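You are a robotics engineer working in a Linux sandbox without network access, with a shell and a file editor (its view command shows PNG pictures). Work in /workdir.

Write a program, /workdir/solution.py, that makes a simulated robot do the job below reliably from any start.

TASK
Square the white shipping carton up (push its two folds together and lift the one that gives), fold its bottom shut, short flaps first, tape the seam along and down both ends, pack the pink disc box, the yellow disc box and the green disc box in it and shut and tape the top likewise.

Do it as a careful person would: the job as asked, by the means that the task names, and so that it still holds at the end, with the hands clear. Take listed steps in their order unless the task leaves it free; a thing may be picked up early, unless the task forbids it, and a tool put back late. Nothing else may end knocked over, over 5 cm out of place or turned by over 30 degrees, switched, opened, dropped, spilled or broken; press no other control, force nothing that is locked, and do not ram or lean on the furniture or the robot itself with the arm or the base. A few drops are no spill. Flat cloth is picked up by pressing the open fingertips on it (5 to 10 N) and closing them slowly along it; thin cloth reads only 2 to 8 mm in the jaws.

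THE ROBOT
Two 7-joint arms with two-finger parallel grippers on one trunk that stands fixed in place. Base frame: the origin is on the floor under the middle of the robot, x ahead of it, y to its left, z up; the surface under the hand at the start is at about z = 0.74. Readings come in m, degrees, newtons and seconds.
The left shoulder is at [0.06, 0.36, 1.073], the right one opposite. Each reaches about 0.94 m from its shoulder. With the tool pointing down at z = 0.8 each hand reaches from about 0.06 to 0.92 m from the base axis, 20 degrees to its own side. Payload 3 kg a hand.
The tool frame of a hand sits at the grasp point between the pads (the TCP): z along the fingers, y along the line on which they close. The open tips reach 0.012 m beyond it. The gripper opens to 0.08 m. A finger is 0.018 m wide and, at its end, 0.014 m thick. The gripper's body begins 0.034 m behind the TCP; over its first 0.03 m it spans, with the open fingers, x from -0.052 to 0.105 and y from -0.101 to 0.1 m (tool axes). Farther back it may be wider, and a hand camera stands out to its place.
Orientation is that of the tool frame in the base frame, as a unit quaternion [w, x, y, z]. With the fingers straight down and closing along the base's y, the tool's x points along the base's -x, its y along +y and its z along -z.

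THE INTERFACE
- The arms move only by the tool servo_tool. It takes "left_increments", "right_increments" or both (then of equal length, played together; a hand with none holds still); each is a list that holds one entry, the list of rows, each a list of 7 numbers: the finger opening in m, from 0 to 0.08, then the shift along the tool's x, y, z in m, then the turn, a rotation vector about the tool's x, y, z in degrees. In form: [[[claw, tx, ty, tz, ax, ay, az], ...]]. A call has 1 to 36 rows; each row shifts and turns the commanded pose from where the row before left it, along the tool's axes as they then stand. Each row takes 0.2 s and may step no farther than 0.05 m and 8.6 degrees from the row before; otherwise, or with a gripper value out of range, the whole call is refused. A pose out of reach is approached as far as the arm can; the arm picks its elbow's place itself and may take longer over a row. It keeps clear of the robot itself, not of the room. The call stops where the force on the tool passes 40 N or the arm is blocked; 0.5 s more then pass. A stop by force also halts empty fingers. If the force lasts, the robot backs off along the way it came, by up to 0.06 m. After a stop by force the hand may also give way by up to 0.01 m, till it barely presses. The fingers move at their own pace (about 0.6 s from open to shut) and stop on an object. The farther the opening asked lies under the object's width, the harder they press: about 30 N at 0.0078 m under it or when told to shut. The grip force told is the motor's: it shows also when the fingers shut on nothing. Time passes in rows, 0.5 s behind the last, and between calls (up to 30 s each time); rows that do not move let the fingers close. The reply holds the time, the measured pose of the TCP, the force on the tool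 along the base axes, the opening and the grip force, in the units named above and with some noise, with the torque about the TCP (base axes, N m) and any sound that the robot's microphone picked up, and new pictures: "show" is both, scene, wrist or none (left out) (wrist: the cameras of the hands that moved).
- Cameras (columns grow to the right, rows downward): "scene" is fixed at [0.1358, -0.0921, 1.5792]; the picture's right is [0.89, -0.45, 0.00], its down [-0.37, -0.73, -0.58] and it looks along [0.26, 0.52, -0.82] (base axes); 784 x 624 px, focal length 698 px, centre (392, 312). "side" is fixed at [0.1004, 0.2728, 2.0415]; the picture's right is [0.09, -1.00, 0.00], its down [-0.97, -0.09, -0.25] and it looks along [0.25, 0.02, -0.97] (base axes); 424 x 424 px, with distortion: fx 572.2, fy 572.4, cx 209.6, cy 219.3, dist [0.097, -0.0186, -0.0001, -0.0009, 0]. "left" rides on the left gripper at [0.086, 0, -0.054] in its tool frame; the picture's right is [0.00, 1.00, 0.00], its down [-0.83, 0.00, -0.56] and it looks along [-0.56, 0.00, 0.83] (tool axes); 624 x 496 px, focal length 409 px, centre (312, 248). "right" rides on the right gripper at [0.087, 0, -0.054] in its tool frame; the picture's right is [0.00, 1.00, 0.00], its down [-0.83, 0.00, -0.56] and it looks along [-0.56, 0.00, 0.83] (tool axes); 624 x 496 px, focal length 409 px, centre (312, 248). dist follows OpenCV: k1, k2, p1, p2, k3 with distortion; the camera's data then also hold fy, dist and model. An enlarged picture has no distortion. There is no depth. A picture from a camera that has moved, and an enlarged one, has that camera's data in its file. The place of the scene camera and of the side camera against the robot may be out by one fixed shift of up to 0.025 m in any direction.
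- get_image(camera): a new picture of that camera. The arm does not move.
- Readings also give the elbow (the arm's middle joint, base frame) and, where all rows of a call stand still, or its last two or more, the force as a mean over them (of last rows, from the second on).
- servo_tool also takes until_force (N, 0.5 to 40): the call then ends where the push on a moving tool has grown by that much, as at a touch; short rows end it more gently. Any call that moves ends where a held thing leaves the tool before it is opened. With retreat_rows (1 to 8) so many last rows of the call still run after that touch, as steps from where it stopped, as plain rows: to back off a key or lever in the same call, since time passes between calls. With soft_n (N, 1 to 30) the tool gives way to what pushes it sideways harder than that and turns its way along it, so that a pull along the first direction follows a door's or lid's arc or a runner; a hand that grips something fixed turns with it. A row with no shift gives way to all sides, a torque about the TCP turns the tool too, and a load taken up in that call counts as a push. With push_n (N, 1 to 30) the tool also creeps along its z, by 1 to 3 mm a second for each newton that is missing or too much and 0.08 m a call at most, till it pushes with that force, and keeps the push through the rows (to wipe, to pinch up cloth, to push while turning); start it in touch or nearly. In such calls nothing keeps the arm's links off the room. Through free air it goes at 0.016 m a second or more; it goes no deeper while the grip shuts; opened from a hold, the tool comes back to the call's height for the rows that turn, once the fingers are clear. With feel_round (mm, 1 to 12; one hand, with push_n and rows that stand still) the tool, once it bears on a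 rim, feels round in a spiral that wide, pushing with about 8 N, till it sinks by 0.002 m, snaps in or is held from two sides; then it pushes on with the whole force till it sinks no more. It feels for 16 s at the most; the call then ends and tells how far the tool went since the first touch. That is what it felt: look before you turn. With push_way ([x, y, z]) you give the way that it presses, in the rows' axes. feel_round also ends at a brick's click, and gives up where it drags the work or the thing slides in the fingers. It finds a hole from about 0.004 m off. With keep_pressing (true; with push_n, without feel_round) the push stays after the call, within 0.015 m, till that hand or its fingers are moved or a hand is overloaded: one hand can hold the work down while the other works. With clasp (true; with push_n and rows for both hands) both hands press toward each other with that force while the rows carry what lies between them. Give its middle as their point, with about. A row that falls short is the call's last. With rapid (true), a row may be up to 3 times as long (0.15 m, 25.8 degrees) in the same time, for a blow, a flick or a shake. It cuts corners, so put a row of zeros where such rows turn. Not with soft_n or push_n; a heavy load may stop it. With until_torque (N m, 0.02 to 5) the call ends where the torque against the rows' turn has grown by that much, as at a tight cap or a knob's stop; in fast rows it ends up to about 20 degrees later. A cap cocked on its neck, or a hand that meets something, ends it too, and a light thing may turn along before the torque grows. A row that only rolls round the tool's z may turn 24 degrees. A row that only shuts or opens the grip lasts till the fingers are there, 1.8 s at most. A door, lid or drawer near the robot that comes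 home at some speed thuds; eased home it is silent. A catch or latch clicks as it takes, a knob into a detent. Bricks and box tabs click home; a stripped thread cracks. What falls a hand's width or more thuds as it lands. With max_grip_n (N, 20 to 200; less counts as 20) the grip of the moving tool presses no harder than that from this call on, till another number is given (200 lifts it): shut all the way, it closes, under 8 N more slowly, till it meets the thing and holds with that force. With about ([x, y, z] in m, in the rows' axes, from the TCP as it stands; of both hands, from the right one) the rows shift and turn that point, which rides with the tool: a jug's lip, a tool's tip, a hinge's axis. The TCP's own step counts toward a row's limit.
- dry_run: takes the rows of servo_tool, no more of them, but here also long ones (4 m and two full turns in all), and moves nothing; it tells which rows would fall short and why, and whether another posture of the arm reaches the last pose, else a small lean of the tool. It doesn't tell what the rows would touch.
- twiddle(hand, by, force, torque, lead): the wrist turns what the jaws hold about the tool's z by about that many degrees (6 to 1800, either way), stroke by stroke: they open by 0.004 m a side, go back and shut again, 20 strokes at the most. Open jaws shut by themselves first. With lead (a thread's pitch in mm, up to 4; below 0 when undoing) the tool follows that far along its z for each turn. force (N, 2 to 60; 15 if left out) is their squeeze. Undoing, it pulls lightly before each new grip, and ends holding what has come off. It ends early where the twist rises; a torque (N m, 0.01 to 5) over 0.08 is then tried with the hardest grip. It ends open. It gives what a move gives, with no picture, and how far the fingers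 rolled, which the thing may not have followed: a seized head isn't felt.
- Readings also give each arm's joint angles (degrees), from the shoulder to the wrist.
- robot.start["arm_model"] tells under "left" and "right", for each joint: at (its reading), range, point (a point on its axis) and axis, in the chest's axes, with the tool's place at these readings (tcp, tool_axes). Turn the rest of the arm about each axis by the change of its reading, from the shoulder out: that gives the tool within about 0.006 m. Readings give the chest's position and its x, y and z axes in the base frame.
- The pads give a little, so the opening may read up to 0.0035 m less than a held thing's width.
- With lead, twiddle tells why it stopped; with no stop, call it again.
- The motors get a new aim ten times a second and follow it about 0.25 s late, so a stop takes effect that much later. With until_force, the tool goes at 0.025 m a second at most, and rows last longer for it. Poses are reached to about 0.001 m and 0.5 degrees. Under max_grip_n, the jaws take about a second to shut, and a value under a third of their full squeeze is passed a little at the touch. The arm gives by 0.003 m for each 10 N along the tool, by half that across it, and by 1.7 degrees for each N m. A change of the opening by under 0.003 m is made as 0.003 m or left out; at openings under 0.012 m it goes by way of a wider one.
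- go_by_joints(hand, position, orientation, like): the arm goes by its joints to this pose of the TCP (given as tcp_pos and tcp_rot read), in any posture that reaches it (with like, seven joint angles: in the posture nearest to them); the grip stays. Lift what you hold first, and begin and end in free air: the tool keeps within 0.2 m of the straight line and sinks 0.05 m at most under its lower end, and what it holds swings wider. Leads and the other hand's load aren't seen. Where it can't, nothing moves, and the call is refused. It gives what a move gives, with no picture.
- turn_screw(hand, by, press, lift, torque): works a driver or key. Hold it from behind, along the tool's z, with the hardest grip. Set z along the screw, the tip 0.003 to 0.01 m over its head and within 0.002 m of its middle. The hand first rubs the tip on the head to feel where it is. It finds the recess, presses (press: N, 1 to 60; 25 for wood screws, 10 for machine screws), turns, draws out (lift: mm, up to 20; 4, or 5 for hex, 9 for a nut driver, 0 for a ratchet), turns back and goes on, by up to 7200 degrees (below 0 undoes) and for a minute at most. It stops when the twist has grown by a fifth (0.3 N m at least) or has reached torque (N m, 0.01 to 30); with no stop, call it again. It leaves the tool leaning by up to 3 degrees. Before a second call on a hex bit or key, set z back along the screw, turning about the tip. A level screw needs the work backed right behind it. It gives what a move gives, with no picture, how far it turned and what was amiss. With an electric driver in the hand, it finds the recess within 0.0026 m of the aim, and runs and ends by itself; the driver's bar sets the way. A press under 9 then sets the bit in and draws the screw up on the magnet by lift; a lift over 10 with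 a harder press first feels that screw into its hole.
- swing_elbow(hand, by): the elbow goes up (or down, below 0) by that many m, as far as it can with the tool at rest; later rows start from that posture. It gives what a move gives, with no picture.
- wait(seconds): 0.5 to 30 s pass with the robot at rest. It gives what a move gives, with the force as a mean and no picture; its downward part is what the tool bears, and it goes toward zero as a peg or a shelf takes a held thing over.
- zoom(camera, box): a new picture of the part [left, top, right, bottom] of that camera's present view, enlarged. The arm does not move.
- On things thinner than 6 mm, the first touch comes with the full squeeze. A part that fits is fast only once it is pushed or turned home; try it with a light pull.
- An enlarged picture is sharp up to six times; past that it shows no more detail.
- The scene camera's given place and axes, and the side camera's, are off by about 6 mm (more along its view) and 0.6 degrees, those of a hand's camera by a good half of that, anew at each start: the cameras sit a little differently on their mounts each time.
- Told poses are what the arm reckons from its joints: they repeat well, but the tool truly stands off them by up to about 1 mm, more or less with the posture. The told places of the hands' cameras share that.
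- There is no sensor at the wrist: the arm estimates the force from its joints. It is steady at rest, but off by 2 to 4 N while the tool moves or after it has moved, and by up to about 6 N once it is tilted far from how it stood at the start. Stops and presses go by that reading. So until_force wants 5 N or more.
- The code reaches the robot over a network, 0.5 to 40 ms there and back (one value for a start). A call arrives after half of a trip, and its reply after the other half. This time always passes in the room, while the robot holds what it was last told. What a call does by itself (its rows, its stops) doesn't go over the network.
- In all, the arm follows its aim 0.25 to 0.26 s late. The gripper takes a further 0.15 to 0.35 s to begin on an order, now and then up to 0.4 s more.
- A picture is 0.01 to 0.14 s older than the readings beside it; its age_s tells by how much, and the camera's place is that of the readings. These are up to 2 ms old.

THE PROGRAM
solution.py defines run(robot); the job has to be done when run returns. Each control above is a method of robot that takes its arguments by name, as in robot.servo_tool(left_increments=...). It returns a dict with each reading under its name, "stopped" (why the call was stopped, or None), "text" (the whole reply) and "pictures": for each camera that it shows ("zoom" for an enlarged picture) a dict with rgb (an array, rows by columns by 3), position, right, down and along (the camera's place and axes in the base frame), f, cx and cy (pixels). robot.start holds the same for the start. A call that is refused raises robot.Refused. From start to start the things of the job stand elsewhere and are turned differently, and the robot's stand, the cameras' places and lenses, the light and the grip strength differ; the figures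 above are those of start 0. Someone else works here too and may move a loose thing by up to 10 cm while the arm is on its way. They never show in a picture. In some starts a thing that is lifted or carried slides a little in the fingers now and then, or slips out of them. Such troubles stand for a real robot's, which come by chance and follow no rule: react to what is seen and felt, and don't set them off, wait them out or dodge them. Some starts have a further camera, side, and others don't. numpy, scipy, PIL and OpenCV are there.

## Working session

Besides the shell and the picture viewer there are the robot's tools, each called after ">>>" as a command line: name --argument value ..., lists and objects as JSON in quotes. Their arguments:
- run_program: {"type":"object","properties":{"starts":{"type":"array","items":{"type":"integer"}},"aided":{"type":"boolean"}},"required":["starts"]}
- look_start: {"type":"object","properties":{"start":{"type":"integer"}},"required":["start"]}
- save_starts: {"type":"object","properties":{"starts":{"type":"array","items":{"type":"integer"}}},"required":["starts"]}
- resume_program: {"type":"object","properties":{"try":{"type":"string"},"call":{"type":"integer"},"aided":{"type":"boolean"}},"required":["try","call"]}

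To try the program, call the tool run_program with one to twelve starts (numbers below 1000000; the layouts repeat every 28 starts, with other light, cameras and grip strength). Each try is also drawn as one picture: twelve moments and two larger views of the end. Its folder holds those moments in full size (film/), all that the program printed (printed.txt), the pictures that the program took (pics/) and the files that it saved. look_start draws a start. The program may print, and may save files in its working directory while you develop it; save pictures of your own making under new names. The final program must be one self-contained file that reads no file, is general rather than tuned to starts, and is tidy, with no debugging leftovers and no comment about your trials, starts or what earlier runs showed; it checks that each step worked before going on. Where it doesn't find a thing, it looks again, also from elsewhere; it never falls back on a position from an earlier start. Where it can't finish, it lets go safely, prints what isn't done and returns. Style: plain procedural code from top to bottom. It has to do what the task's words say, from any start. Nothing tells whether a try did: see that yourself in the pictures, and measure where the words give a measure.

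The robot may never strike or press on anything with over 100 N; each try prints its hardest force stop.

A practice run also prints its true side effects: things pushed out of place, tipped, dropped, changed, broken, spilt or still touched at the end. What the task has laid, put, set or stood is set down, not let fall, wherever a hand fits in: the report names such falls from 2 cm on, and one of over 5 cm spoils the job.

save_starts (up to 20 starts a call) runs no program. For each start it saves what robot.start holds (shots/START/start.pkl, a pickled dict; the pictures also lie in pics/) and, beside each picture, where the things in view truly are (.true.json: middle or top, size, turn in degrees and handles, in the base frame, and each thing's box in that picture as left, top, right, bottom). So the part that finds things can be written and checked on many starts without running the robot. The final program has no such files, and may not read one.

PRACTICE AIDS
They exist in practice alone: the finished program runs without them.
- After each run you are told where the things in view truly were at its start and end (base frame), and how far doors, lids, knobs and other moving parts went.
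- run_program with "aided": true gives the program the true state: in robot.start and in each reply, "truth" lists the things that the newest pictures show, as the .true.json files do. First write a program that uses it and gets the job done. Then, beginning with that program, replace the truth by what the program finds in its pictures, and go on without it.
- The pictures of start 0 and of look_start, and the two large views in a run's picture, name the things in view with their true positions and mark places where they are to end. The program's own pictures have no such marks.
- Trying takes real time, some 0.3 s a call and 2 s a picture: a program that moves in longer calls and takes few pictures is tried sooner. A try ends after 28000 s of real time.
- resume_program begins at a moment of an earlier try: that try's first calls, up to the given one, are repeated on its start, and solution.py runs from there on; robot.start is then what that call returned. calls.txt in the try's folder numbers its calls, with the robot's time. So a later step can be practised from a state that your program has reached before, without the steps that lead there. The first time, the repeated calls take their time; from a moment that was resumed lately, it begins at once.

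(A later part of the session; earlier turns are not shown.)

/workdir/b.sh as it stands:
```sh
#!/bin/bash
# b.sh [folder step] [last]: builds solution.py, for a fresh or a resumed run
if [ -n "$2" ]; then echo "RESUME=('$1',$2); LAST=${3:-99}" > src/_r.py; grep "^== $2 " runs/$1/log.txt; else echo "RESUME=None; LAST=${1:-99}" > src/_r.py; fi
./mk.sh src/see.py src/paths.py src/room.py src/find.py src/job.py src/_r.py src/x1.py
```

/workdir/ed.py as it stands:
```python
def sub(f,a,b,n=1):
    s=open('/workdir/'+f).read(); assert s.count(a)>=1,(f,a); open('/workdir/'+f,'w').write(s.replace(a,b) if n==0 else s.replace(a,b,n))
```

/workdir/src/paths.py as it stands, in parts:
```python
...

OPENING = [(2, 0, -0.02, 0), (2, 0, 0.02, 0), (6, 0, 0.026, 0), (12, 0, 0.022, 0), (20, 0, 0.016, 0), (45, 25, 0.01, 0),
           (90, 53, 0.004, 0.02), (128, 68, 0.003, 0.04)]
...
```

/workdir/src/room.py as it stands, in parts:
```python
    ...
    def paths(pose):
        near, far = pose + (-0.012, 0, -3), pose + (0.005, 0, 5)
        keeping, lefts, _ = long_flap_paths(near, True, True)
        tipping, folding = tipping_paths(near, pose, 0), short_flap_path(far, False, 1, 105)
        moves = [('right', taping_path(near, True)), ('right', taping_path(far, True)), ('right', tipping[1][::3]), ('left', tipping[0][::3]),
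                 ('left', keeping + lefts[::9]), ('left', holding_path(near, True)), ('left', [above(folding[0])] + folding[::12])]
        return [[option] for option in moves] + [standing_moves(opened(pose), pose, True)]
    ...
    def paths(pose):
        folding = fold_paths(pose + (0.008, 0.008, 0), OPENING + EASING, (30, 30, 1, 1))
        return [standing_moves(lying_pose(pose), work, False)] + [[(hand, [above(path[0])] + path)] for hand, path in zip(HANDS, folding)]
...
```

>>> resume_program --try "077_start9" --call 47 --aided true

```text
start 9: the program ran to its end; ended at 138 s after 24 calls; force stops 0; side effects: none; picture: runs/079_start9/film.png
truly, at the start (base frame, m): disc box middle [0.486, 0.357, 0.778], turned 166.0 degrees; white shipping carton inside top [0.646, 0.228, 0.813], turned -149.0 degrees; disc box middle [0.608, 0.516, 0.778], turned -154.0 degrees; disc box middle [0.692, 0.419, 0.778], turned 119.0 degrees; white shipping carton right wall middle [0.524, 0.101, 0.744], turned to 2.0 degrees (shut 90.0, open 0.0); white shipping carton right bottom flap middle [0.481, 0.171, 0.744], turned to -0.0 degrees (shut 90.0, open 0.0); white shipping carton back wall middle [0.549, 0.117, 0.75], turned to 178.0 degrees (shut 90.0, open 0.0); white shipping carton right top flap middle [0.566, 0.031, 0.744], turned to -0.0 degrees (shut 90.0, open 0.0); white shipping carton back bottom flap middle [0.505, 0.19, 0.75], turned to 0.0 degrees (shut 90.0, open 0.0); white shipping carton back top flap middle [0.594, 0.044, 0.75], turned to 0.0 degrees (shut 90.0, open 0.0); white shipping carton front bottom flap middle [0.624, 0.263, 0.741], turned to 0.0 degrees (shut 90.0, open 0.0); red tape gun middle [0.611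, -0.092, 0.769], turned 2.0 degrees; white shipping carton left bottom flap middle [0.652, 0.275, 0.747], turned to 0.0 degrees (shut 90.0, open 0.0); white shipping carton front top flap middle [0.713, 0.117, 0.741], turned to 0.0 degrees (shut 90.0, open 0.0); white shipping carton left wall middle [0.694, 0.205, 0.747], turned to 2.0 degrees (shut 90.0, open 0.0)
truly, at the end (base frame, m): white shipping carton middle [0.592, 0.212, 0.741], turned -124.0 degrees; disc box middle [0.464, 0.378, 0.778], turned 166.0 degrees; white shipping carton inside top [0.555, 0.237, 0.813], turned -124.0 degrees; disc box middle [0.608, 0.516, 0.778], turned -154.0 degrees; disc box middle [0.692, 0.419, 0.778], turned 119.0 degrees; white shipping carton left wall middle [0.609, 0.238, 0.753], turned to 6.4 degrees (shut 90.0, open 0.0); white shipping carton right wall middle [0.496, 0.072, 0.749], turned to 6.4 degrees (shut 90.0, open 0.0); white shipping carton back wall middle [0.514, 0.097, 0.761], turned to 173.6 degrees (shut 90.0, open 0.0); white shipping carton left bottom flap middle [0.541, 0.284, 0.753], turned to 0.0 degrees (shut 90.0, open 0.0); white shipping carton right bottom flap middle [0.429, 0.118, 0.749], turned to 0.0 degrees (shut 90.0, open 0.0); white shipping carton left top flap middle [0.677, 0.192, 0.753], turned to 0.0 degrees (shut 90.0, open 0.0); white shipping carton right top flap middle [0.565, 0.026, 0.749], turned to -0.0 degrees (shut 90.0, open 0.0); white shipping carton back bottom flap middle [0.443, 0.145, 0.761], turned to 0.0 degrees (shut 90.0, open 0.0); white shipping carton front bottom flap middle [0.521, 0.26, 0.742], turned to 0.2 degrees (shut 90.0, open 0.0); white shipping carton back top flap middle [0.584, 0.049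, 0.761], turned to 0.0 degrees (shut 90.0, open 0.0); white shipping carton front top flap middle [0.662, 0.165, 0.742], turned to 0.1 degrees (shut 90.0, open 0.0)
truly, parts that move: white shipping carton right wall turns from 90 (shut) to 0 (open) degrees: 2 at the start, 2 to 24.2 on the way, 6.4 at the end; white shipping carton right bottom flap turns from 90 (shut) to 0 (open) degrees: -0 at the start, -0 to -0 on the way, 0 at the end; white shipping carton back wall turns from 90 (shut) to 0 (open) degrees: 178 at the start, 155.8 to 178 on the way, 173.6 at the end; white shipping carton right top flap turns from 90 (shut) to 0 (open) degrees: -0 at the start, -0 to -0 on the way, -0 at the end; white shipping carton back bottom flap turns from 90 (shut) to 0 (open) degrees: 0 at the start, 0 to 0 on the way, 0 at the end; white shipping carton back top flap turns from 90 (shut) to 0 (open) degrees: 0 at the start, 0 to 0 on the way, 0 at the end; white shipping carton front bottom flap turns from 90 (shut) to 0 (open) degrees: 0 at the start, 0 to 0.2 on the way, 0.2 at the end; white shipping carton left bottom flap turns from 90 (shut) to 0 (open) degrees: 0 at the start, 0 to 0 on the way, 0 at the end
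```

```bash
cd /workdir; cat runs/079*/log.txt | cut -c1-250
```

```text
0.012 L 22 -0 R -19 2  rw=2 None []
    after  rw=2
0.015 L 17 -1 R -16 3  rw=22 | C 592,213,742 yaw -124 tilt 0 None []
    after  rw=6 | C 592,212,741 yaw -124 tilt 0
0.018 L 18 -2 R -15 2  rw=24 | C 591,213,742 yaw -124 tilt 0 None []
    after  rw=6 | C 592,212,741 yaw -124 tilt 0
```

```bash
cd /workdir; python3 - <<'E'
from ed import sub
sub('src/paths.py',"(2, 0, 0.02, 0), (6, 0, 0.026, 0), (12, 0, 0.022, 0), (20, 0, 0.016, 0)","(2, 0, 0.017, 0), (6, 0, 0.021, 0), (12, 0, 0.019, 0), (20, 0, 0.016, 0)")
E
./b.sh
```

```text
(no output)
```

>>> run_program --starts '[28,31,39,47,40,41,42,43,44,46,48,49]' --aided true

```text
start 28: the program ran to its end; ended at 1018 s after 404 calls; force stops 0; side effects: none; picture: runs/080_start28/film.png
truly, at the start (base frame, m): white shipping carton middle [0.442, 0.258, 0.741], turned -80.0 degrees; disc box middle [0.413, 0.495, 0.778], turned -157.0 degrees; white shipping carton inside top [0.398, 0.251, 0.813], turned -80.0 degrees; disc box middle [0.524, 0.452, 0.778], turned 118.0 degrees; disc box middle [0.592, 0.554, 0.778], turned 82.0 degrees; red tape gun middle [0.47, -0.081, 0.769], turned -4.0 degrees; white shipping carton right wall middle [0.471, 0.091, 0.744], turned to 2.0 degrees (shut 90.0, open 0.0); white shipping carton back wall middle [0.466, 0.12, 0.75], turned to 178.0 degrees (shut 90.0, open 0.0); white shipping carton right bottom flap middle [0.39, 0.077, 0.744], turned to -0.0 degrees (shut 90.0, open 0.0); white shipping carton back top flap middle [0.55, 0.135, 0.75], turned to 0.0 degrees (shut 90.0, open 0.0); white shipping carton back bottom flap middle [0.382, 0.106, 0.75],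 turned to 0.0 degrees (shut 90.0, open 0.0); white shipping carton left wall middle [0.437, 0.288, 0.747], turned to 2.0 degrees (shut 90.0, open 0.0); white shipping carton left bottom flap middle [0.356, 0.274, 0.747], turned to 0.0 degrees (shut 90.0, open 0.0); white shipping carton left top flap middle [0.517, 0.302, 0.747], turned to 0.0 degrees (shut 90.0, open 0.0); white shipping carton front bottom flap middle [0.358, 0.244, 0.741], turned to 0.0 degrees (shut 90.0, open 0.0); leaflet middle [0.724, 0.256, 0.873], turned -87.0 degrees
truly, at the end (base frame, m): white shipping carton middle [0.445, 0.23, 0.791], turned 1.0 degrees; disc box middle [0.493, 0.184, 0.784], turned 1.0 degrees; white shipping carton inside top [0.446, 0.158, 0.747], turned 1.0 degrees; disc box middle [0.49, 0.132, 0.784], turned -178.0 degrees; disc box middle [0.4, 0.155, 0.784], turned 180.0 degrees; white shipping carton back top flap middle [0.446, 0.122, 0.841], turned to 90.1 degrees (shut 90.0, open 0.0); white shipping carton left top flap middle [0.38, 0.157, 0.838], turned to 90.0 degrees (shut 90.0, open 0.0); white shipping carton front top flap middle [0.445, 0.194, 0.841], turned to 90.3 degrees (shut 90.0, open 0.0); white shipping carton back wall middle [0.447, 0.087, 0.791], turned to 90.2 degrees (shut 90.0, open 0.0); white shipping carton right top flap middle [0.512, 0.159, 0.838], turned to 90.0 degrees (shut 90.0, open 0.0)
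truly, parts that move: white shipping carton right wall turns from 90 (shut) to 0 (open) degrees: 2 at the start, 2 to 131.6 on the way, 89.8 at the end; white shipping carton back wall turns from 90 (shut) to 0 (open) degrees: 178 at the start, 48.4 to 178 on the way, 90.2 at the end; white shipping carton right bottom flap turns from 90 (shut) to 0 (open) degrees: -0 at the start, -0 to 107.3 on the way, 89.7 at the end; white shipping carton back top flap turns from 90 (shut) to 0 (open) degrees: 0 at the start, -108.1 to 90.4 on the way, 90.1 at the end; white shipping carton back bottom flap turns from 90 (shut) to 0 (open) degrees: 0 at the start, -1.9 to 90.4 on the way, 90 at the end; white shipping carton left wall turns from 90 (shut) to 0 (open) degrees: 2 at the start, 2 to 131.6 on the way, 89.8 at the end; white shipping carton left bottom flap turns from 90 (shut) to 0 (open) degrees: 0 at the start, 0 to 104.4 on the way, 89.7 at the end; white shipping carton left top flap turns from 90 (shut) to 0 (open) degrees: 0 at the start, 0 to 100.8 on the way, 90 at the end

start 31: the program ran to its end; ended at 613 s after 240 calls; force stops 0; side effects: none; picture: runs/080_start31/film.png
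truly, at the start (base frame, m): disc box middle [0.402, 0.461, 0.778], turned 150.0 degrees; white shipping carton inside top [0.508, 0.202, 0.813], turned -128.0 degrees; disc box middle [0.524, 0.417, 0.778], turned -158.0 degrees; disc box middle [0.633, 0.428, 0.778], turned 103.0 degrees; white shipping carton back top flap middle [0.526, 0.012, 0.75], turned to 0.0 degrees (shut 90.0, open 0.0); white shipping carton back wall middle [0.458, 0.064, 0.75], turned to 178.0 degrees (shut 90.0, open 0.0); white shipping carton right top flap middle [0.505, -0.01, 0.744], turned to -0.0 degrees (shut 90.0, open 0.0); white shipping carton right wall middle [0.439, 0.04, 0.744], turned to 2.0 degrees (shut 90.0, open 0.0); white shipping carton back bottom flap middle [0.39, 0.116, 0.75], turned to 0.0 degrees (shut 90.0, open 0.0); white shipping carton right bottom flap middle [0.374, 0.09, 0.744], turned to -0.0 degrees (shut 90.0, open 0.0); white shipping carton front top flap middle [0.611, 0.123, 0.741], turned to 0.0 degrees (shut 90.0, open 0.0); white shipping carton left top flap middle [0.627, 0.149, 0.747], turned to 0.0 degrees (shut 90.0, open 0.0); white shipping carton left wall middle [0.561, 0.199, 0.747], turned to 2.0 degrees (shut 90.0, open 0.0); red tape gun middle [0.52, -0.198, 0.769], turned 3.0 degrees; white shipping carton front bottom flap middle [0.475, 0.227, 0.741], turned to 0.0 degrees (shut 90.0, open 0.0); white shipping carton left bottom flap middle [0.496, 0.249, 0.747], turned to 0.0 degrees (shut 90.0, open 0.0)
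truly, at the end (base frame, m): white shipping carton middle [0.483, 0.191, 0.791], turned 6.0 degrees; disc box middle [0.402, 0.461, 0.778], turned 150.0 degrees; white shipping carton inside top [0.491, 0.12, 0.747], turned 6.0 degrees; disc box middle [0.524, 0.417, 0.778], turned -158.0 degrees; disc box middle [0.633, 0.428, 0.778], turned 103.0 degrees; white shipping carton front top flap middle [0.48, 0.222, 0.859], turned to -60.2 degrees (shut 90.0, open 0.0); white shipping carton left top flap middle [0.391, 0.109, 0.873], turned to 1.3 degrees (shut 90.0, open 0.0); white shipping carton right top flap middle [0.592, 0.131, 0.873], turned to 1.1 degrees (shut 90.0, open 0.0); white shipping carton left wall middle [0.39, 0.109, 0.791], turned to 89.8 degrees (shut 90.0, open 0.0); white shipping carton right wall middle [0.592, 0.131, 0.791], turned to 89.8 degrees (shut 90.0, open 0.0); white shipping carton front bottom flap middle [0.487, 0.156, 0.742], turned to 90.2 degrees (shut 90.0, open 0.0); white shipping carton back top flap middle [0.503, 0.019, 0.86], turned to -58.7 degrees (shut 90.0, open 0.0); white shipping carton back wall middle [0.499, 0.049, 0.791], turned to 90.2 degrees (shut 90.0, open 0.0); white shipping carton left bottom flap middle [0.426, 0.113, 0.745], turned to 89.8 degrees (shut 90.0, open 0.0); white shipping carton right bottom flap middle [0.557, 0.127, 0.745], turned to 89.8 degrees (shut 90.0, open 0.0); white shipping carton back bottom flap middle [0.495, 0.084, 0.742], turned to 90.0 degrees (shut 90.0, open 0.0)
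truly, parts that move: white shipping carton back top flap turns from 90 (shut) to 0 (open) degrees: 0 at the start, -107.8 to 2.3 on the way, -58.7 at the end; white shipping carton back wall turns from 90 (shut) to 0 (open) degrees: 178 at the start, 48.7 to 178 on the way, 90.2 at the end; white shipping carton right top flap turns from 90 (shut) to 0 (open) degrees: -0 at the start, -0 to 1.4 on the way, 1.1 at the end; white shipping carton right wall turns from 90 (shut) to 0 (open) degrees: 2 at the start, 2 to 131.3 on the way, 89.8 at the end; white shipping carton back bottom flap turns from 90 (shut) to 0 (open) degrees: 0 at the start, -1.6 to 90.3 on the way, 90 at the end; white shipping carton right bottom flap turns from 90 (shut) to 0 (open) degrees: -0 at the start, -0 to 106.7 on the way, 89.8 at the end; white shipping carton front top flap turns from 90 (shut) to 0 (open) degrees: 0 at the start, -110.2 to 2.8 on the way, -60.2 at the end; white shipping carton left top flap turns from 90 (shut) to 0 (open) degrees: 0 at the start, 0 to 1.4 on the way, 1.3 at the end

start 39: the program ran to its end; ended at 1098 s after 443 calls; force stops 0; side effects: none; picture: runs/080_start39/film.png
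truly, at the start (base frame, m): disc box middle [0.403, 0.439, 0.778], turned 133.0 degrees; white shipping carton inside top [0.593, 0.224, 0.813], turned -129.0 degrees; disc box middle [0.47, 0.312, 0.778], turned 47.0 degrees; disc box middle [0.679, 0.365, 0.778], turned 43.0 degrees; white shipping carton back wall middle [0.54, 0.087, 0.75], turned to 178.0 degrees (shut 90.0, open 0.0); white shipping carton back top flap middle [0.607, 0.033, 0.75], turned to 0.0 degrees (shut 90.0, open 0.0); white shipping carton back bottom flap middle [0.473, 0.14, 0.75], turned to 0.0 degrees (shut 90.0, open 0.0); white shipping carton right bottom flap middle [0.457, 0.114, 0.744], turned to -0.0 degrees (shut 90.0, open 0.0); red tape gun middle [0.523, -0.144, 0.769], turned 17.0 degrees; white shipping carton front top flap middle [0.694, 0.143, 0.741], turned to 0.0 degrees (shut 90.0, open 0.0); white shipping carton left wall middle [0.646, 0.22, 0.747], turned to 2.0 degrees (shut 90.0, open 0.0); white shipping carton left top flap middle [0.71, 0.168, 0.747], turned to 0.0 degrees (shut 90.0, open 0.0); white shipping carton front bottom flap middle [0.561, 0.249, 0.741], turned to 0.0 degrees (shut 90.0, open 0.0); white shipping carton left bottom flap middle [0.582, 0.271, 0.747], turned to 0.0 degrees (shut 90.0, open 0.0)
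truly, at the end (base frame, m): white shipping carton middle [0.571, 0.186, 0.791], turned 1.0 degrees; disc box middle [0.618, 0.143, 0.784], turned 2.0 degrees; white shipping carton inside top [0.572, 0.114, 0.747], turned 1.0 degrees; white shipping carton left top flap middle [0.506, 0.113, 0.838], turned to 90.0 degrees (shut 90.0, open 0.0); white shipping carton back top flap middle [0.573, 0.078, 0.841], turned to 90.1 degrees (shut 90.0, open 0.0); white shipping carton front top flap middle [0.572, 0.15, 0.841], turned to 90.3 degrees (shut 90.0, open 0.0)
truly, parts that move: white shipping carton back wall turns from 90 (shut) to 0 (open) degrees: 178 at the start, 49.1 to 178 on the way, 90.2 at the end; white shipping carton back top flap turns from 90 (shut) to 0 (open) degrees: 0 at the start, -107.4 to 90.3 on the way, 90.1 at the end; white shipping carton back bottom flap turns from 90 (shut) to 0 (open) degrees: 0 at the start, -1.8 to 90.3 on the way, 90 at the end; white shipping carton right bottom flap turns from 90 (shut) to 0 (open) degrees: -0 at the start, -0 to 107.8 on the way, 89.7 at the end; white shipping carton front top flap turns from 90 (shut) to 0 (open) degrees: 0 at the start, -106.4 to 90.3 on the way, 90.3 at the end; white shipping carton left wall turns from 90 (shut) to 0 (open) degrees: 2 at the start, 2 to 130.9 on the way, 89.8 at the end; white shipping carton left top flap turns from 90 (shut) to 0 (open) degrees: 0 at the start, 0 to 101.9 on the way, 90 at the end; white shipping carton front bottom flap turns from 90 (shut) to 0 (open) degrees: 0 at the start, -1.5 to 90.3 on the way, 90 at the end

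start 47: the program ran to its end; ended at 1059 s after 423 calls; force stops 0; side effects: none; picture: runs/080_start47/film.png
truly, at the start (base frame, m): white shipping carton middle [0.67, 0.271, 0.741], turned -88.0 degrees; disc box middle [0.423, 0.411, 0.778], turned -77.0 degrees; white shipping carton inside top [0.625, 0.27, 0.813], turned -88.0 degrees; disc box middle [0.602, 0.495, 0.778], turned -4.0 degrees; disc box middle [0.714, 0.441, 0.778], turned -45.0 degrees; white shipping carton back bottom flap middle [0.588, 0.129, 0.75], turned to 0.0 degrees (shut 90.0, open 0.0); white shipping carton right bottom flap middle [0.592, 0.099, 0.744], turned to -0.0 degrees (shut 90.0, open 0.0); red tape gun middle [0.611, -0.105, 0.769], turned 31.0 degrees; white shipping carton back wall middle [0.674, 0.131, 0.75], turned to 178.0 degrees (shut 90.0, open 0.0); white shipping carton right wall middle [0.674, 0.101, 0.744], turned to 2.0 degrees (shut 90.0, open 0.0); white shipping carton front bottom flap middle [0.584, 0.269, 0.741], turned to 0.0 degrees (shut 90.0, open 0.0); white shipping carton left bottom flap middle [0.587, 0.299, 0.747], turned to 0.0 degrees (shut 90.0, open 0.0); white shipping carton right top flap middle [0.756, 0.103, 0.744], turned to -0.0 degrees (shut 90.0, open 0.0); white shipping carton back top flap middle [0.759, 0.134, 0.75], turned to 0.0 degrees (shut 90.0, open 0.0); white shipping carton left wall middle [0.669, 0.301, 0.747], turned to 2.0 degrees (shut 90.0, open 0.0); white shipping carton front top flap middle [0.755, 0.273, 0.741], turned to 0.0 degrees (shut 90.0, open 0.0)
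truly, at the end (base frame, m): white shipping carton middle [0.532, 0.203, 0.791], turned 0.0 degrees; disc box middle [0.579, 0.158, 0.784], turned 0.0 degrees; white shipping carton inside top [0.531, 0.132, 0.747], turned 0.0 degrees; disc box middle [0.578, 0.104, 0.784], turned 0.0 degrees; disc box middle [0.482, 0.13, 0.784], turned 180.0 degrees; white shipping carton back top flap middle [0.531, 0.095, 0.841], turned to 90.1 degrees (shut 90.0, open 0.0); white shipping carton front top flap middle [0.531, 0.168, 0.841], turned to 90.3 degrees (shut 90.0, open 0.0); white shipping carton left top flap middle [0.465, 0.132, 0.838], turned to 90.0 degrees (shut 90.0, open 0.0); white shipping carton back wall middle [0.531, 0.06, 0.791], turned to 90.2 degrees (shut 90.0, open 0.0); white shipping carton right top flap middle [0.597, 0.131, 0.838], turned to 90.0 degrees (shut 90.0, open 0.0)
truly, parts that move: white shipping carton back bottom flap turns from 90 (shut) to 0 (open) degrees: 0 at the start, -1.8 to 90.3 on the way, 90 at the end; white shipping carton right bottom flap turns from 90 (shut) to 0 (open) degrees: -0 at the start, -0 to 106.1 on the way, 89.7 at the end; white shipping carton back wall turns from 90 (shut) to 0 (open) degrees: 178 at the start, 48.8 to 178 on the way, 90.2 at the end; white shipping carton right wall turns from 90 (shut) to 0 (open) degrees: 2 at the start, 2 to 131.2 on the way, 89.8 at the end; white shipping carton front bottom flap turns from 90 (shut) to 0 (open) degrees: 0 at the start, -1.5 to 90.3 on the way, 90 at the end; white shipping carton left bottom flap turns from 90 (shut) to 0 (open) degrees: 0 at the start, 0 to 108.3 on the way, 89.7 at the end; white shipping carton right top flap turns from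 90 (shut) to 0 (open) degrees: -0 at the start, -0 to 101.8 on the way, 90 at the end; white shipping carton back top flap turns from 90 (shut) to 0 (open) degrees: 0 at the start, -106.2 to 90.3 on the way, 90.1 at the end

start 40: the program ran to its end; ended at 1062 s after 431 calls; force stops 0; side effects: none; picture: runs/080_start40/film.png
truly, at the start (base frame, m): white shipping carton middle [0.705, 0.19, 0.741], turned -87.0 degrees; disc box middle [0.534, 0.45, 0.778], turned 178.0 degrees; white shipping carton inside top [0.66, 0.188, 0.813], turned -87.0 degrees; disc box middle [0.732, 0.378, 0.778], turned -105.0 degrees; disc box middle [0.643, 0.363, 0.778], turned -45.0 degrees; white shipping carton back bottom flap middle [0.628, 0.046, 0.75], turned to 0.0 degrees (shut 90.0, open 0.0); white shipping carton right bottom flap middle [0.633, 0.016, 0.744], turned to -0.0 degrees (shut 90.0, open 0.0); red tape gun middle [0.63, -0.136, 0.769], turned 5.0 degrees; white shipping carton back wall middle [0.713, 0.051, 0.75], turned to 178.0 degrees (shut 90.0, open 0.0); white shipping carton right wall middle [0.715, 0.02, 0.744], turned to 2.0 degrees (shut 90.0, open 0.0); white shipping carton front bottom flap middle [0.62, 0.185, 0.741], turned to 0.0 degrees (shut 90.0, open 0.0); white shipping carton left bottom flap middle [0.621, 0.216, 0.747], turned to 0.0 degrees (shut 90.0, open 0.0); white shipping carton right top flap middle [0.797, 0.026, 0.744], turned to -0.0 degrees (shut 90.0, open 0.0); white shipping carton back top flap middle [0.798, 0.056, 0.75], turned to 0.0 degrees (shut 90.0, open 0.0); white shipping carton left wall middle [0.703, 0.22, 0.747], turned to 2.0 degrees (shut 90.0, open 0.0);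 white shipping carton front top flap middle [0.79, 0.195, 0.741], turned to 0.0 degrees (shut 90.0, open 0.0)
truly, at the end (base frame, m): white shipping carton middle [0.535, 0.16, 0.791], turned 2.0 degrees; disc box middle [0.584, 0.117, 0.784], turned -178.0 degrees; white shipping carton inside top [0.538, 0.089, 0.747], turned 2.0 degrees; disc box middle [0.583, 0.062, 0.784], turned 3.0 degrees; disc box middle [0.491, 0.087, 0.784], turned -178.0 degrees; white shipping carton back top flap middle [0.539, 0.053, 0.841], turned to 90.1 degrees (shut 90.0, open 0.0); white shipping carton left top flap middle [0.472, 0.086, 0.838], turned to 90.0 degrees (shut 90.0, open 0.0); white shipping carton front top flap middle [0.536, 0.125, 0.841], turned to 90.3 degrees (shut 90.0, open 0.0); white shipping carton right top flap middle [0.604, 0.091, 0.838], turned to 90.0 degrees (shut 90.0, open 0.0); white shipping carton back wall middle [0.541, 0.017, 0.791], turned to 90.2 degrees (shut 90.0, open 0.0); white shipping carton left wall middle [0.436, 0.085, 0.791], turned to 89.8 degrees (shut 90.0, open 0.0)
truly, parts that move: white shipping carton back bottom flap turns from 90 (shut) to 0 (open) degrees: 0 at the start, -1.8 to 90.3 on the way, 90 at the end; white shipping carton right bottom flap turns from 90 (shut) to 0 (open) degrees: -0 at the start, -0 to 106.7 on the way, 89.7 at the end; white shipping carton back wall turns from 90 (shut) to 0 (open) degrees: 178 at the start, 48.6 to 178 on the way, 90.2 at the end; white shipping carton right wall turns from 90 (shut) to 0 (open) degrees: 2 at the start, 2 to 131.4 on the way, 89.8 at the end; white shipping carton front bottom flap turns from 90 (shut) to 0 (open) degrees: 0 at the start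, -1.5 to 90.3 on the way, 90 at the end; white shipping carton left bottom flap turns from 90 (shut) to 0 (open) degrees: 0 at the start, 0 to 106.8 on the way, 89.7 at the end; white shipping carton right top flap turns from 90 (shut) to 0 (open) degrees: -0 at the start, -0 to 101.8 on the way, 90 at the end; white shipping carton back top flap turns from 90 (shut) to 0 (open) degrees: 0 at the start, -105.8 to 90.3 on the way, 90.1 at the end

start 41: the program ran to its end; ended at 1056 s after 437 calls; force stops 0; side effects: none; picture: runs/080_start41/film.png
truly, at the start (base frame, m): white shipping carton middle [0.517, 0.187, 0.741], turned -95.0 degrees; disc box middle [0.562, 0.36, 0.778], turned 152.0 degrees; white shipping carton inside top [0.472, 0.19, 0.813], turned -95.0 degrees; disc box middle [0.51, 0.474, 0.778], turned 35.0 degrees; disc box middle [0.72, 0.268, 0.778], turned -90.0 degrees; white shipping carton back wall middle [0.505, 0.047, 0.75], turned to 178.0 degrees (shut 90.0, open 0.0); white shipping carton back bottom flap middle [0.42, 0.054, 0.75], turned to 0.0 degrees (shut 90.0, open 0.0); white shipping carton right wall middle [0.502, 0.017, 0.744], turned to 2.0 degrees (shut 90.0, open 0.0); white shipping carton right bottom flap middle [0.421, 0.024, 0.744], turned to -0.0 degrees (shut 90.0, open 0.0); white shipping carton back top flap middle [0.59, 0.04, 0.75], turned to 0.0 degrees (shut 90.0, open 0.0); white shipping carton right top flap middle [0.584, 0.01, 0.744], turned to -0.0 degrees (shut 90.0, open 0.0); white shipping carton front bottom flap middle [0.432, 0.194, 0.741], turned to 0.0 degrees (shut 90.0, open 0.0); white shipping carton left wall middle [0.519, 0.217, 0.747],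 turned to 2.0 degrees (shut 90.0, open 0.0); white shipping carton left bottom flap middle [0.438, 0.224, 0.747], turned to 0.0 degrees (shut 90.0, open 0.0); white shipping carton front top flap middle [0.602, 0.179, 0.741], turned to 0.0 degrees (shut 90.0, open 0.0); white shipping carton left top flap middle [0.601, 0.21, 0.747], turned to 0.0 degrees (shut 90.0, open 0.0)
truly, at the end (base frame, m): white shipping carton middle [0.524, 0.173, 0.791], turned 8.0 degrees; disc box middle [0.577, 0.137, 0.784], turned -172.0 degrees; white shipping carton inside top [0.534, 0.102, 0.747], turned 8.0 degrees; disc box middle [0.489, 0.095, 0.784], turned -172.0 degrees; white shipping carton left top flap middle [0.468, 0.093, 0.838], turned to 90.0 degrees (shut 90.0, open 0.0); white shipping carton back top flap middle [0.539, 0.066, 0.841], turned to 90.1 degrees (shut 90.0, open 0.0); white shipping carton front top flap middle [0.529, 0.137, 0.841], turned to 90.3 degrees (shut 90.0, open 0.0); white shipping carton back wall middle [0.544, 0.031, 0.791], turned to 90.2 degrees (shut 90.0, open 0.0); white shipping carton left wall middle [0.433, 0.088, 0.791], turned to 89.8 degrees (shut 90.0, open 0.0)
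truly, parts that move: white shipping carton back wall turns from 90 (shut) to 0 (open) degrees: 178 at the start, 49.4 to 178 on the way, 90.2 at the end; white shipping carton back bottom flap turns from 90 (shut) to 0 (open) degrees: 0 at the start, -1.5 to 90.3 on the way, 90 at the end; white shipping carton right wall turns from 90 (shut) to 0 (open) degrees: 2 at the start, 2 to 130.6 on the way, 89.8 at the end; white shipping carton right bottom flap turns from 90 (shut) to 0 (open) degrees: -0 at the start, -0 to 107.8 on the way, 89.7 at the end; white shipping carton back top flap turns from 90 (shut) to 0 (open) degrees: 0 at the start, -107.4 to 90.3 on the way, 90.1 at the end; white shipping carton right top flap turns from 90 (shut) to 0 (open) degrees: -0 at the start, -0 to 101.8 on the way, 90 at the end; white shipping carton front bottom flap turns from 90 (shut) to 0 (open) degrees: 0 at the start, -1.5 to 90.3 on the way, 90 at the end; white shipping carton left wall turns from 90 (shut) to 0 (open) degrees: 2 at the start, 2 to 130.6 on the way, 89.8 at the end

start 42: the program ran to its end; ended at 1053 s after 420 calls; force stops 0; side effects: none; picture: runs/080_start42/film.png
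truly, at the start (base frame, m): white shipping carton middle [0.554, 0.197, 0.741], turned -64.0 degrees; disc box middle [0.476, 0.436, 0.778], turned -168.0 degrees; white shipping carton inside top [0.514, 0.178, 0.813], turned -64.0 degrees; disc box middle [0.596, 0.514, 0.778], turned -165.0 degrees; disc box middle [0.699, 0.489, 0.778], turned 118.0 degrees; white shipping carton back bottom flap middle [0.539, 0.034, 0.75], turned to 0.0 degrees (shut 90.0, open 0.0); white shipping carton right bottom flap middle [0.555, 0.009, 0.744], turned to -0.0 degrees (shut 90.0, open 0.0); white shipping carton front bottom flap middle [0.477, 0.16, 0.741], turned to 0.0 degrees (shut 90.0, open 0.0); white shipping carton left bottom flap middle [0.467, 0.188, 0.747], turned to 0.0 degrees (shut 90.0, open 0.0); white shipping carton back wall middle [0.615, 0.072, 0.75], turned to 178.0 degrees (shut 90.0, open 0.0); white shipping carton right wall middle [0.629, 0.045, 0.744], turned to 2.0 degrees (shut 90.0, open 0.0); white shipping carton left wall middle [0.54, 0.224, 0.747], turned to 2.0 degrees (shut 90.0, open 0.0); red tape gun middle [0.615, -0.101, 0.769], turned -2.0 degrees; white shipping carton back top flap middle [0.692, 0.109, 0.75], turned to 0.0 degrees (shut 90.0, open 0.0); white shipping carton right top flap middle [0.702, 0.081, 0.744], turned to -0.0 degrees (shut 90.0, open 0.0); white shipping carton front top flap middle [0.63, 0.235, 0.741], turned to 0.0 degrees (shut 90.0, open 0.0)
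truly, at the end (base frame, m): white shipping carton middle [0.56, 0.187, 0.791], turned -4.0 degrees; white shipping carton inside top [0.555, 0.116, 0.747], turned -4.0 degrees; white shipping carton left top flap middle [0.489, 0.12, 0.838], turned to 90.0 degrees (shut 90.0, open 0.0); white shipping carton back top flap middle [0.553, 0.08, 0.841], turned to 90.1 degrees (shut 90.0, open 0.0); white shipping carton front top flap middle [0.558, 0.152, 0.841], turned to 90.3 degrees (shut 90.0, open 0.0); white shipping carton back wall middle [0.55, 0.044, 0.791], turned to 90.2 degrees (shut 90.0, open 0.0); white shipping carton right top flap middle [0.621, 0.111, 0.838], turned to 90.0 degrees (shut 90.0, open 0.0); white shipping carton left wall middle [0.454, 0.122, 0.791], turned to 89.8 degrees (shut 90.0, open 0.0)
truly, parts that move: white shipping carton back bottom flap turns from 90 (shut) to 0 (open) degrees: 0 at the start, -1.7 to 90.3 on the way, 90 at the end; white shipping carton right bottom flap turns from 90 (shut) to 0 (open) degrees: -0 at the start, -0 to 106.9 on the way, 89.7 at the end; white shipping carton front bottom flap turns from 90 (shut) to 0 (open) degrees: 0 at the start, -1.5 to 90.3 on the way, 90 at the end; white shipping carton left bottom flap turns from 90 (shut) to 0 (open) degrees: 0 at the start, 0 to 110.1 on the way, 89.7 at the end; white shipping carton back wall turns from 90 (shut) to 0 (open) degrees: 178 at the start, 48.8 to 178 on the way, 90.2 at the end; white shipping carton right wall turns from 90 (shut) to 0 (open) degrees: 2 at the start, 2 to 131.2 on the way, 89.8 at the end; white shipping carton left wall turns from 90 (shut) to 0 (open) degrees: 2 at the start, 2 to 131.2 on the way, 89.8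 at the end; white shipping carton back top flap turns from 90 (shut) to 0 (open) degrees: 0 at the start, -105.7 to 90.3 on the way, 90.1 at the end

start 43: the program ran to its end; ended at 1260 s after 526 calls; force stops 0; side effects: none; picture: runs/080_start43/film.png
truly, at the start (base frame, m): white shipping carton middle [0.616, 0.177, 0.741], turned -89.0 degrees; disc box middle [0.368, 0.404, 0.778], turned -144.0 degrees; white shipping carton inside top [0.571, 0.176, 0.813], turned -89.0 degrees; disc box middle [0.529, 0.37, 0.778], turned -178.0 degrees; disc box middle [0.673, 0.362, 0.778], turned 105.0 degrees; white shipping carton back wall middle [0.618, 0.037, 0.75], turned to 178.0 degrees (shut 90.0, open 0.0); white shipping carton right wall middle [0.619, 0.007, 0.744], turned to 2.0 degrees (shut 90.0, open 0.0); white shipping carton back bottom flap middle [0.533, 0.035, 0.75], turned to 0.0 degrees (shut 90.0, open 0.0); white shipping carton back top flap middle [0.704, 0.039, 0.75], turned to 0.0 degrees (shut 90.0, open 0.0); white shipping carton right bottom flap middle [0.537, 0.005, 0.744], turned to -0.0 degrees (shut 90.0, open 0.0); white shipping carton right top flap middle [0.701, 0.009, 0.744], turned to -0.0 degrees (shut 90.0, open 0.0); red tape gun middle [0.561, -0.201, 0.769], turned 11.0 degrees; white shipping carton front bottom flap middle [0.53, 0.175, 0.741], turned to 0.0 degrees (shut 90.0, open 0.0); white shipping carton front top flap middle [0.701, 0.179, 0.741], turned to 0.0 degrees (shut 90.0, open 0.0); white shipping carton left wall middle [0.615, 0.207, 0.747], turned to 2.0 degrees (shut 90.0, open 0.0); white shipping carton left bottom flap middle [0.533, 0.205, 0.747], turned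 to 0.0 degrees (shut 90.0, open 0.0)
truly, at the end (base frame, m): white shipping carton middle [0.52, 0.16, 0.791], turned 7.0 degrees; disc box middle [0.571, 0.123, 0.784], turned 9.0 degrees; white shipping carton inside top [0.529, 0.089, 0.747], turned 7.0 degrees; disc box middle [0.581, 0.069, 0.784], turned -173.0 degrees; disc box middle [0.481, 0.084, 0.784], turned 7.0 degrees; white shipping carton left top flap middle [0.464, 0.081, 0.838], turned to 90.0 degrees (shut 90.0, open 0.0); white shipping carton back top flap middle [0.534, 0.053, 0.841], turned to 90.1 degrees (shut 90.0, open 0.0); white shipping carton front top flap middle [0.524, 0.124, 0.841], turned to 90.3 degrees (shut 90.0, open 0.0); white shipping carton left wall middle [0.428, 0.076, 0.791], turned to 89.8 degrees (shut 90.0, open 0.0); white shipping carton back wall middle [0.538, 0.018, 0.791], turned to 90.2 degrees (shut 90.0, open 0.0); white shipping carton right top flap middle [0.595, 0.097, 0.838], turned to 90.0 degrees (shut 90.0, open 0.0)
truly, parts that move: white shipping carton back wall turns from 90 (shut) to 0 (open) degrees: 178 at the start, 48.4 to 178 on the way, 90.2 at the end; white shipping carton right wall turns from 90 (shut) to 0 (open) degrees: 2 at the start, 2 to 131.6 on the way, 89.8 at the end; white shipping carton back bottom flap turns from 90 (shut) to 0 (open) degrees: 0 at the start, -1.5 to 90.3 on the way, 90 at the end; white shipping carton back top flap turns from 90 (shut) to 0 (open) degrees: 0 at the start, -108 to 90.3 on the way, 90.1 at the end; white shipping carton right bottom flap turns from 90 (shut) to 0 (open) degrees: -0 at the start, -0 to 108.3 on the way, 89.7 at the end; white shipping carton right top flap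 turns from 90 (shut) to 0 (open) degrees: -0 at the start, -0 to 101.8 on the way, 90 at the end; white shipping carton front bottom flap turns from 90 (shut) to 0 (open) degrees: 0 at the start, -1.5 to 90.3 on the way, 90 at the end; white shipping carton front top flap turns from 90 (shut) to 0 (open) degrees: 0 at the start, -107.6 to 90.4 on the way, 90.3 at the end

start 44: the program ran to its end; ended at 1029 s after 413 calls; force stops 0; side effects: none; picture: runs/080_start44/film.png
truly, at the start (base frame, m): white shipping carton middle [0.614, 0.145, 0.741], turned -89.0 degrees; disc box middle [0.677, 0.457, 0.778], turned -19.0 degrees; white shipping carton inside top [0.569, 0.144, 0.813], turned -89.0 degrees; disc box middle [0.486, 0.396, 0.778], turned 99.0 degrees; disc box middle [0.634, 0.346, 0.778], turned 15.0 degrees; white shipping carton back bottom flap middle [0.53, 0.004, 0.75], turned to 0.0 degrees (shut 90.0, open 0.0); white shipping carton right bottom flap middle [0.534, -0.026, 0.744], turned to -0.0 degrees (shut 90.0, open 0.0); white shipping carton back wall middle [0.616, 0.005, 0.75], turned to 178.0 degrees (shut 90.0, open 0.0); white shipping carton right wall middle [0.616, -0.025, 0.744], turned to 2.0 degrees (shut 90.0, open 0.0); white shipping carton back top flap middle [0.701, 0.006, 0.75], turned to 0.0 degrees (shut 90.0, open 0.0); white shipping carton right top flap middle [0.698, -0.024, 0.744], turned to -0.0 degrees (shut 90.0, open 0.0); white shipping carton front bottom flap middle [0.528, 0.144, 0.741], turned to 0.0 degrees (shut 90.0, open 0.0); white shipping carton left bottom flap middle [0.531, 0.174, 0.747], turned to 0.0 degrees (shut 90.0, open 0.0); white shipping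 carton left wall middle [0.613, 0.175, 0.747], turned to 2.0 degrees (shut 90.0, open 0.0); white shipping carton front top flap middle [0.699, 0.146, 0.741], turned to 0.0 degrees (shut 90.0, open 0.0); red tape gun middle [0.745, -0.212, 0.769], turned 5.0 degrees
truly, at the end (base frame, m): white shipping carton middle [0.557, 0.161, 0.791], turned -1.0 degrees; disc box middle [0.601, 0.115, 0.784], turned 0.0 degrees; white shipping carton inside top [0.556, 0.09, 0.747], turned -1.0 degrees; disc box middle [0.602, 0.059, 0.784], turned 179.0 degrees; disc box middle [0.511, 0.091, 0.784], turned -2.0 degrees; white shipping carton back top flap middle [0.556, 0.054, 0.841], turned to 90.2 degrees (shut 90.0, open 0.0); white shipping carton left top flap middle [0.49, 0.091, 0.838], turned to 90.0 degrees (shut 90.0, open 0.0); white shipping carton front top flap middle [0.557, 0.126, 0.841], turned to 90.3 degrees (shut 90.0, open 0.0); white shipping carton back wall middle [0.555, 0.018, 0.791], turned to 90.2 degrees (shut 90.0, open 0.0); white shipping carton right top flap middle [0.622, 0.089, 0.838], turned to 90.0 degrees (shut 90.0, open 0.0); white shipping carton left wall middle [0.455, 0.091, 0.791], turned to 89.8 degrees (shut 90.0, open 0.0)
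truly, parts that move: white shipping carton back bottom flap turns from 90 (shut) to 0 (open) degrees: 0 at the start, -1.7 to 90.3 on the way, 90 at the end; white shipping carton right bottom flap turns from 90 (shut) to 0 (open) degrees: -0 at the start, -0 to 106.2 on the way, 89.7 at the end; white shipping carton back wall turns from 90 (shut) to 0 (open) degrees: 178 at the start, 48.5 to 178 on the way, 90.2 at the end; white shipping carton right wall turns from 90 (shut) to 0 (open) degrees: 2 at the start, 2 to 131.5 on the way, 89.8 at the end; white shipping carton back top flap turns from 90 (shut) to 0 (open) degrees: 0 at the start, -105.9 to 90.3 on the way, 90.2 at the end; white shipping carton right top flap turns from 90 (shut) to 0 (open) degrees: -0 at the start, -0 to 101.5 on the way, 90 at the end; white shipping carton front bottom flap turns from 90 (shut) to 0 (open) degrees: 0 at the start, -1.5 to 90.3 on the way, 90 at the end; white shipping carton left bottom flap turns from 90 (shut) to 0 (open) degrees: 0 at the start, 0 to 108.5 on the way, 89.7 at the end

start 46: the program ran to its end; ended at 1004 s after 394 calls; force stops 0; side effects: none; picture: runs/080_start46/film.png
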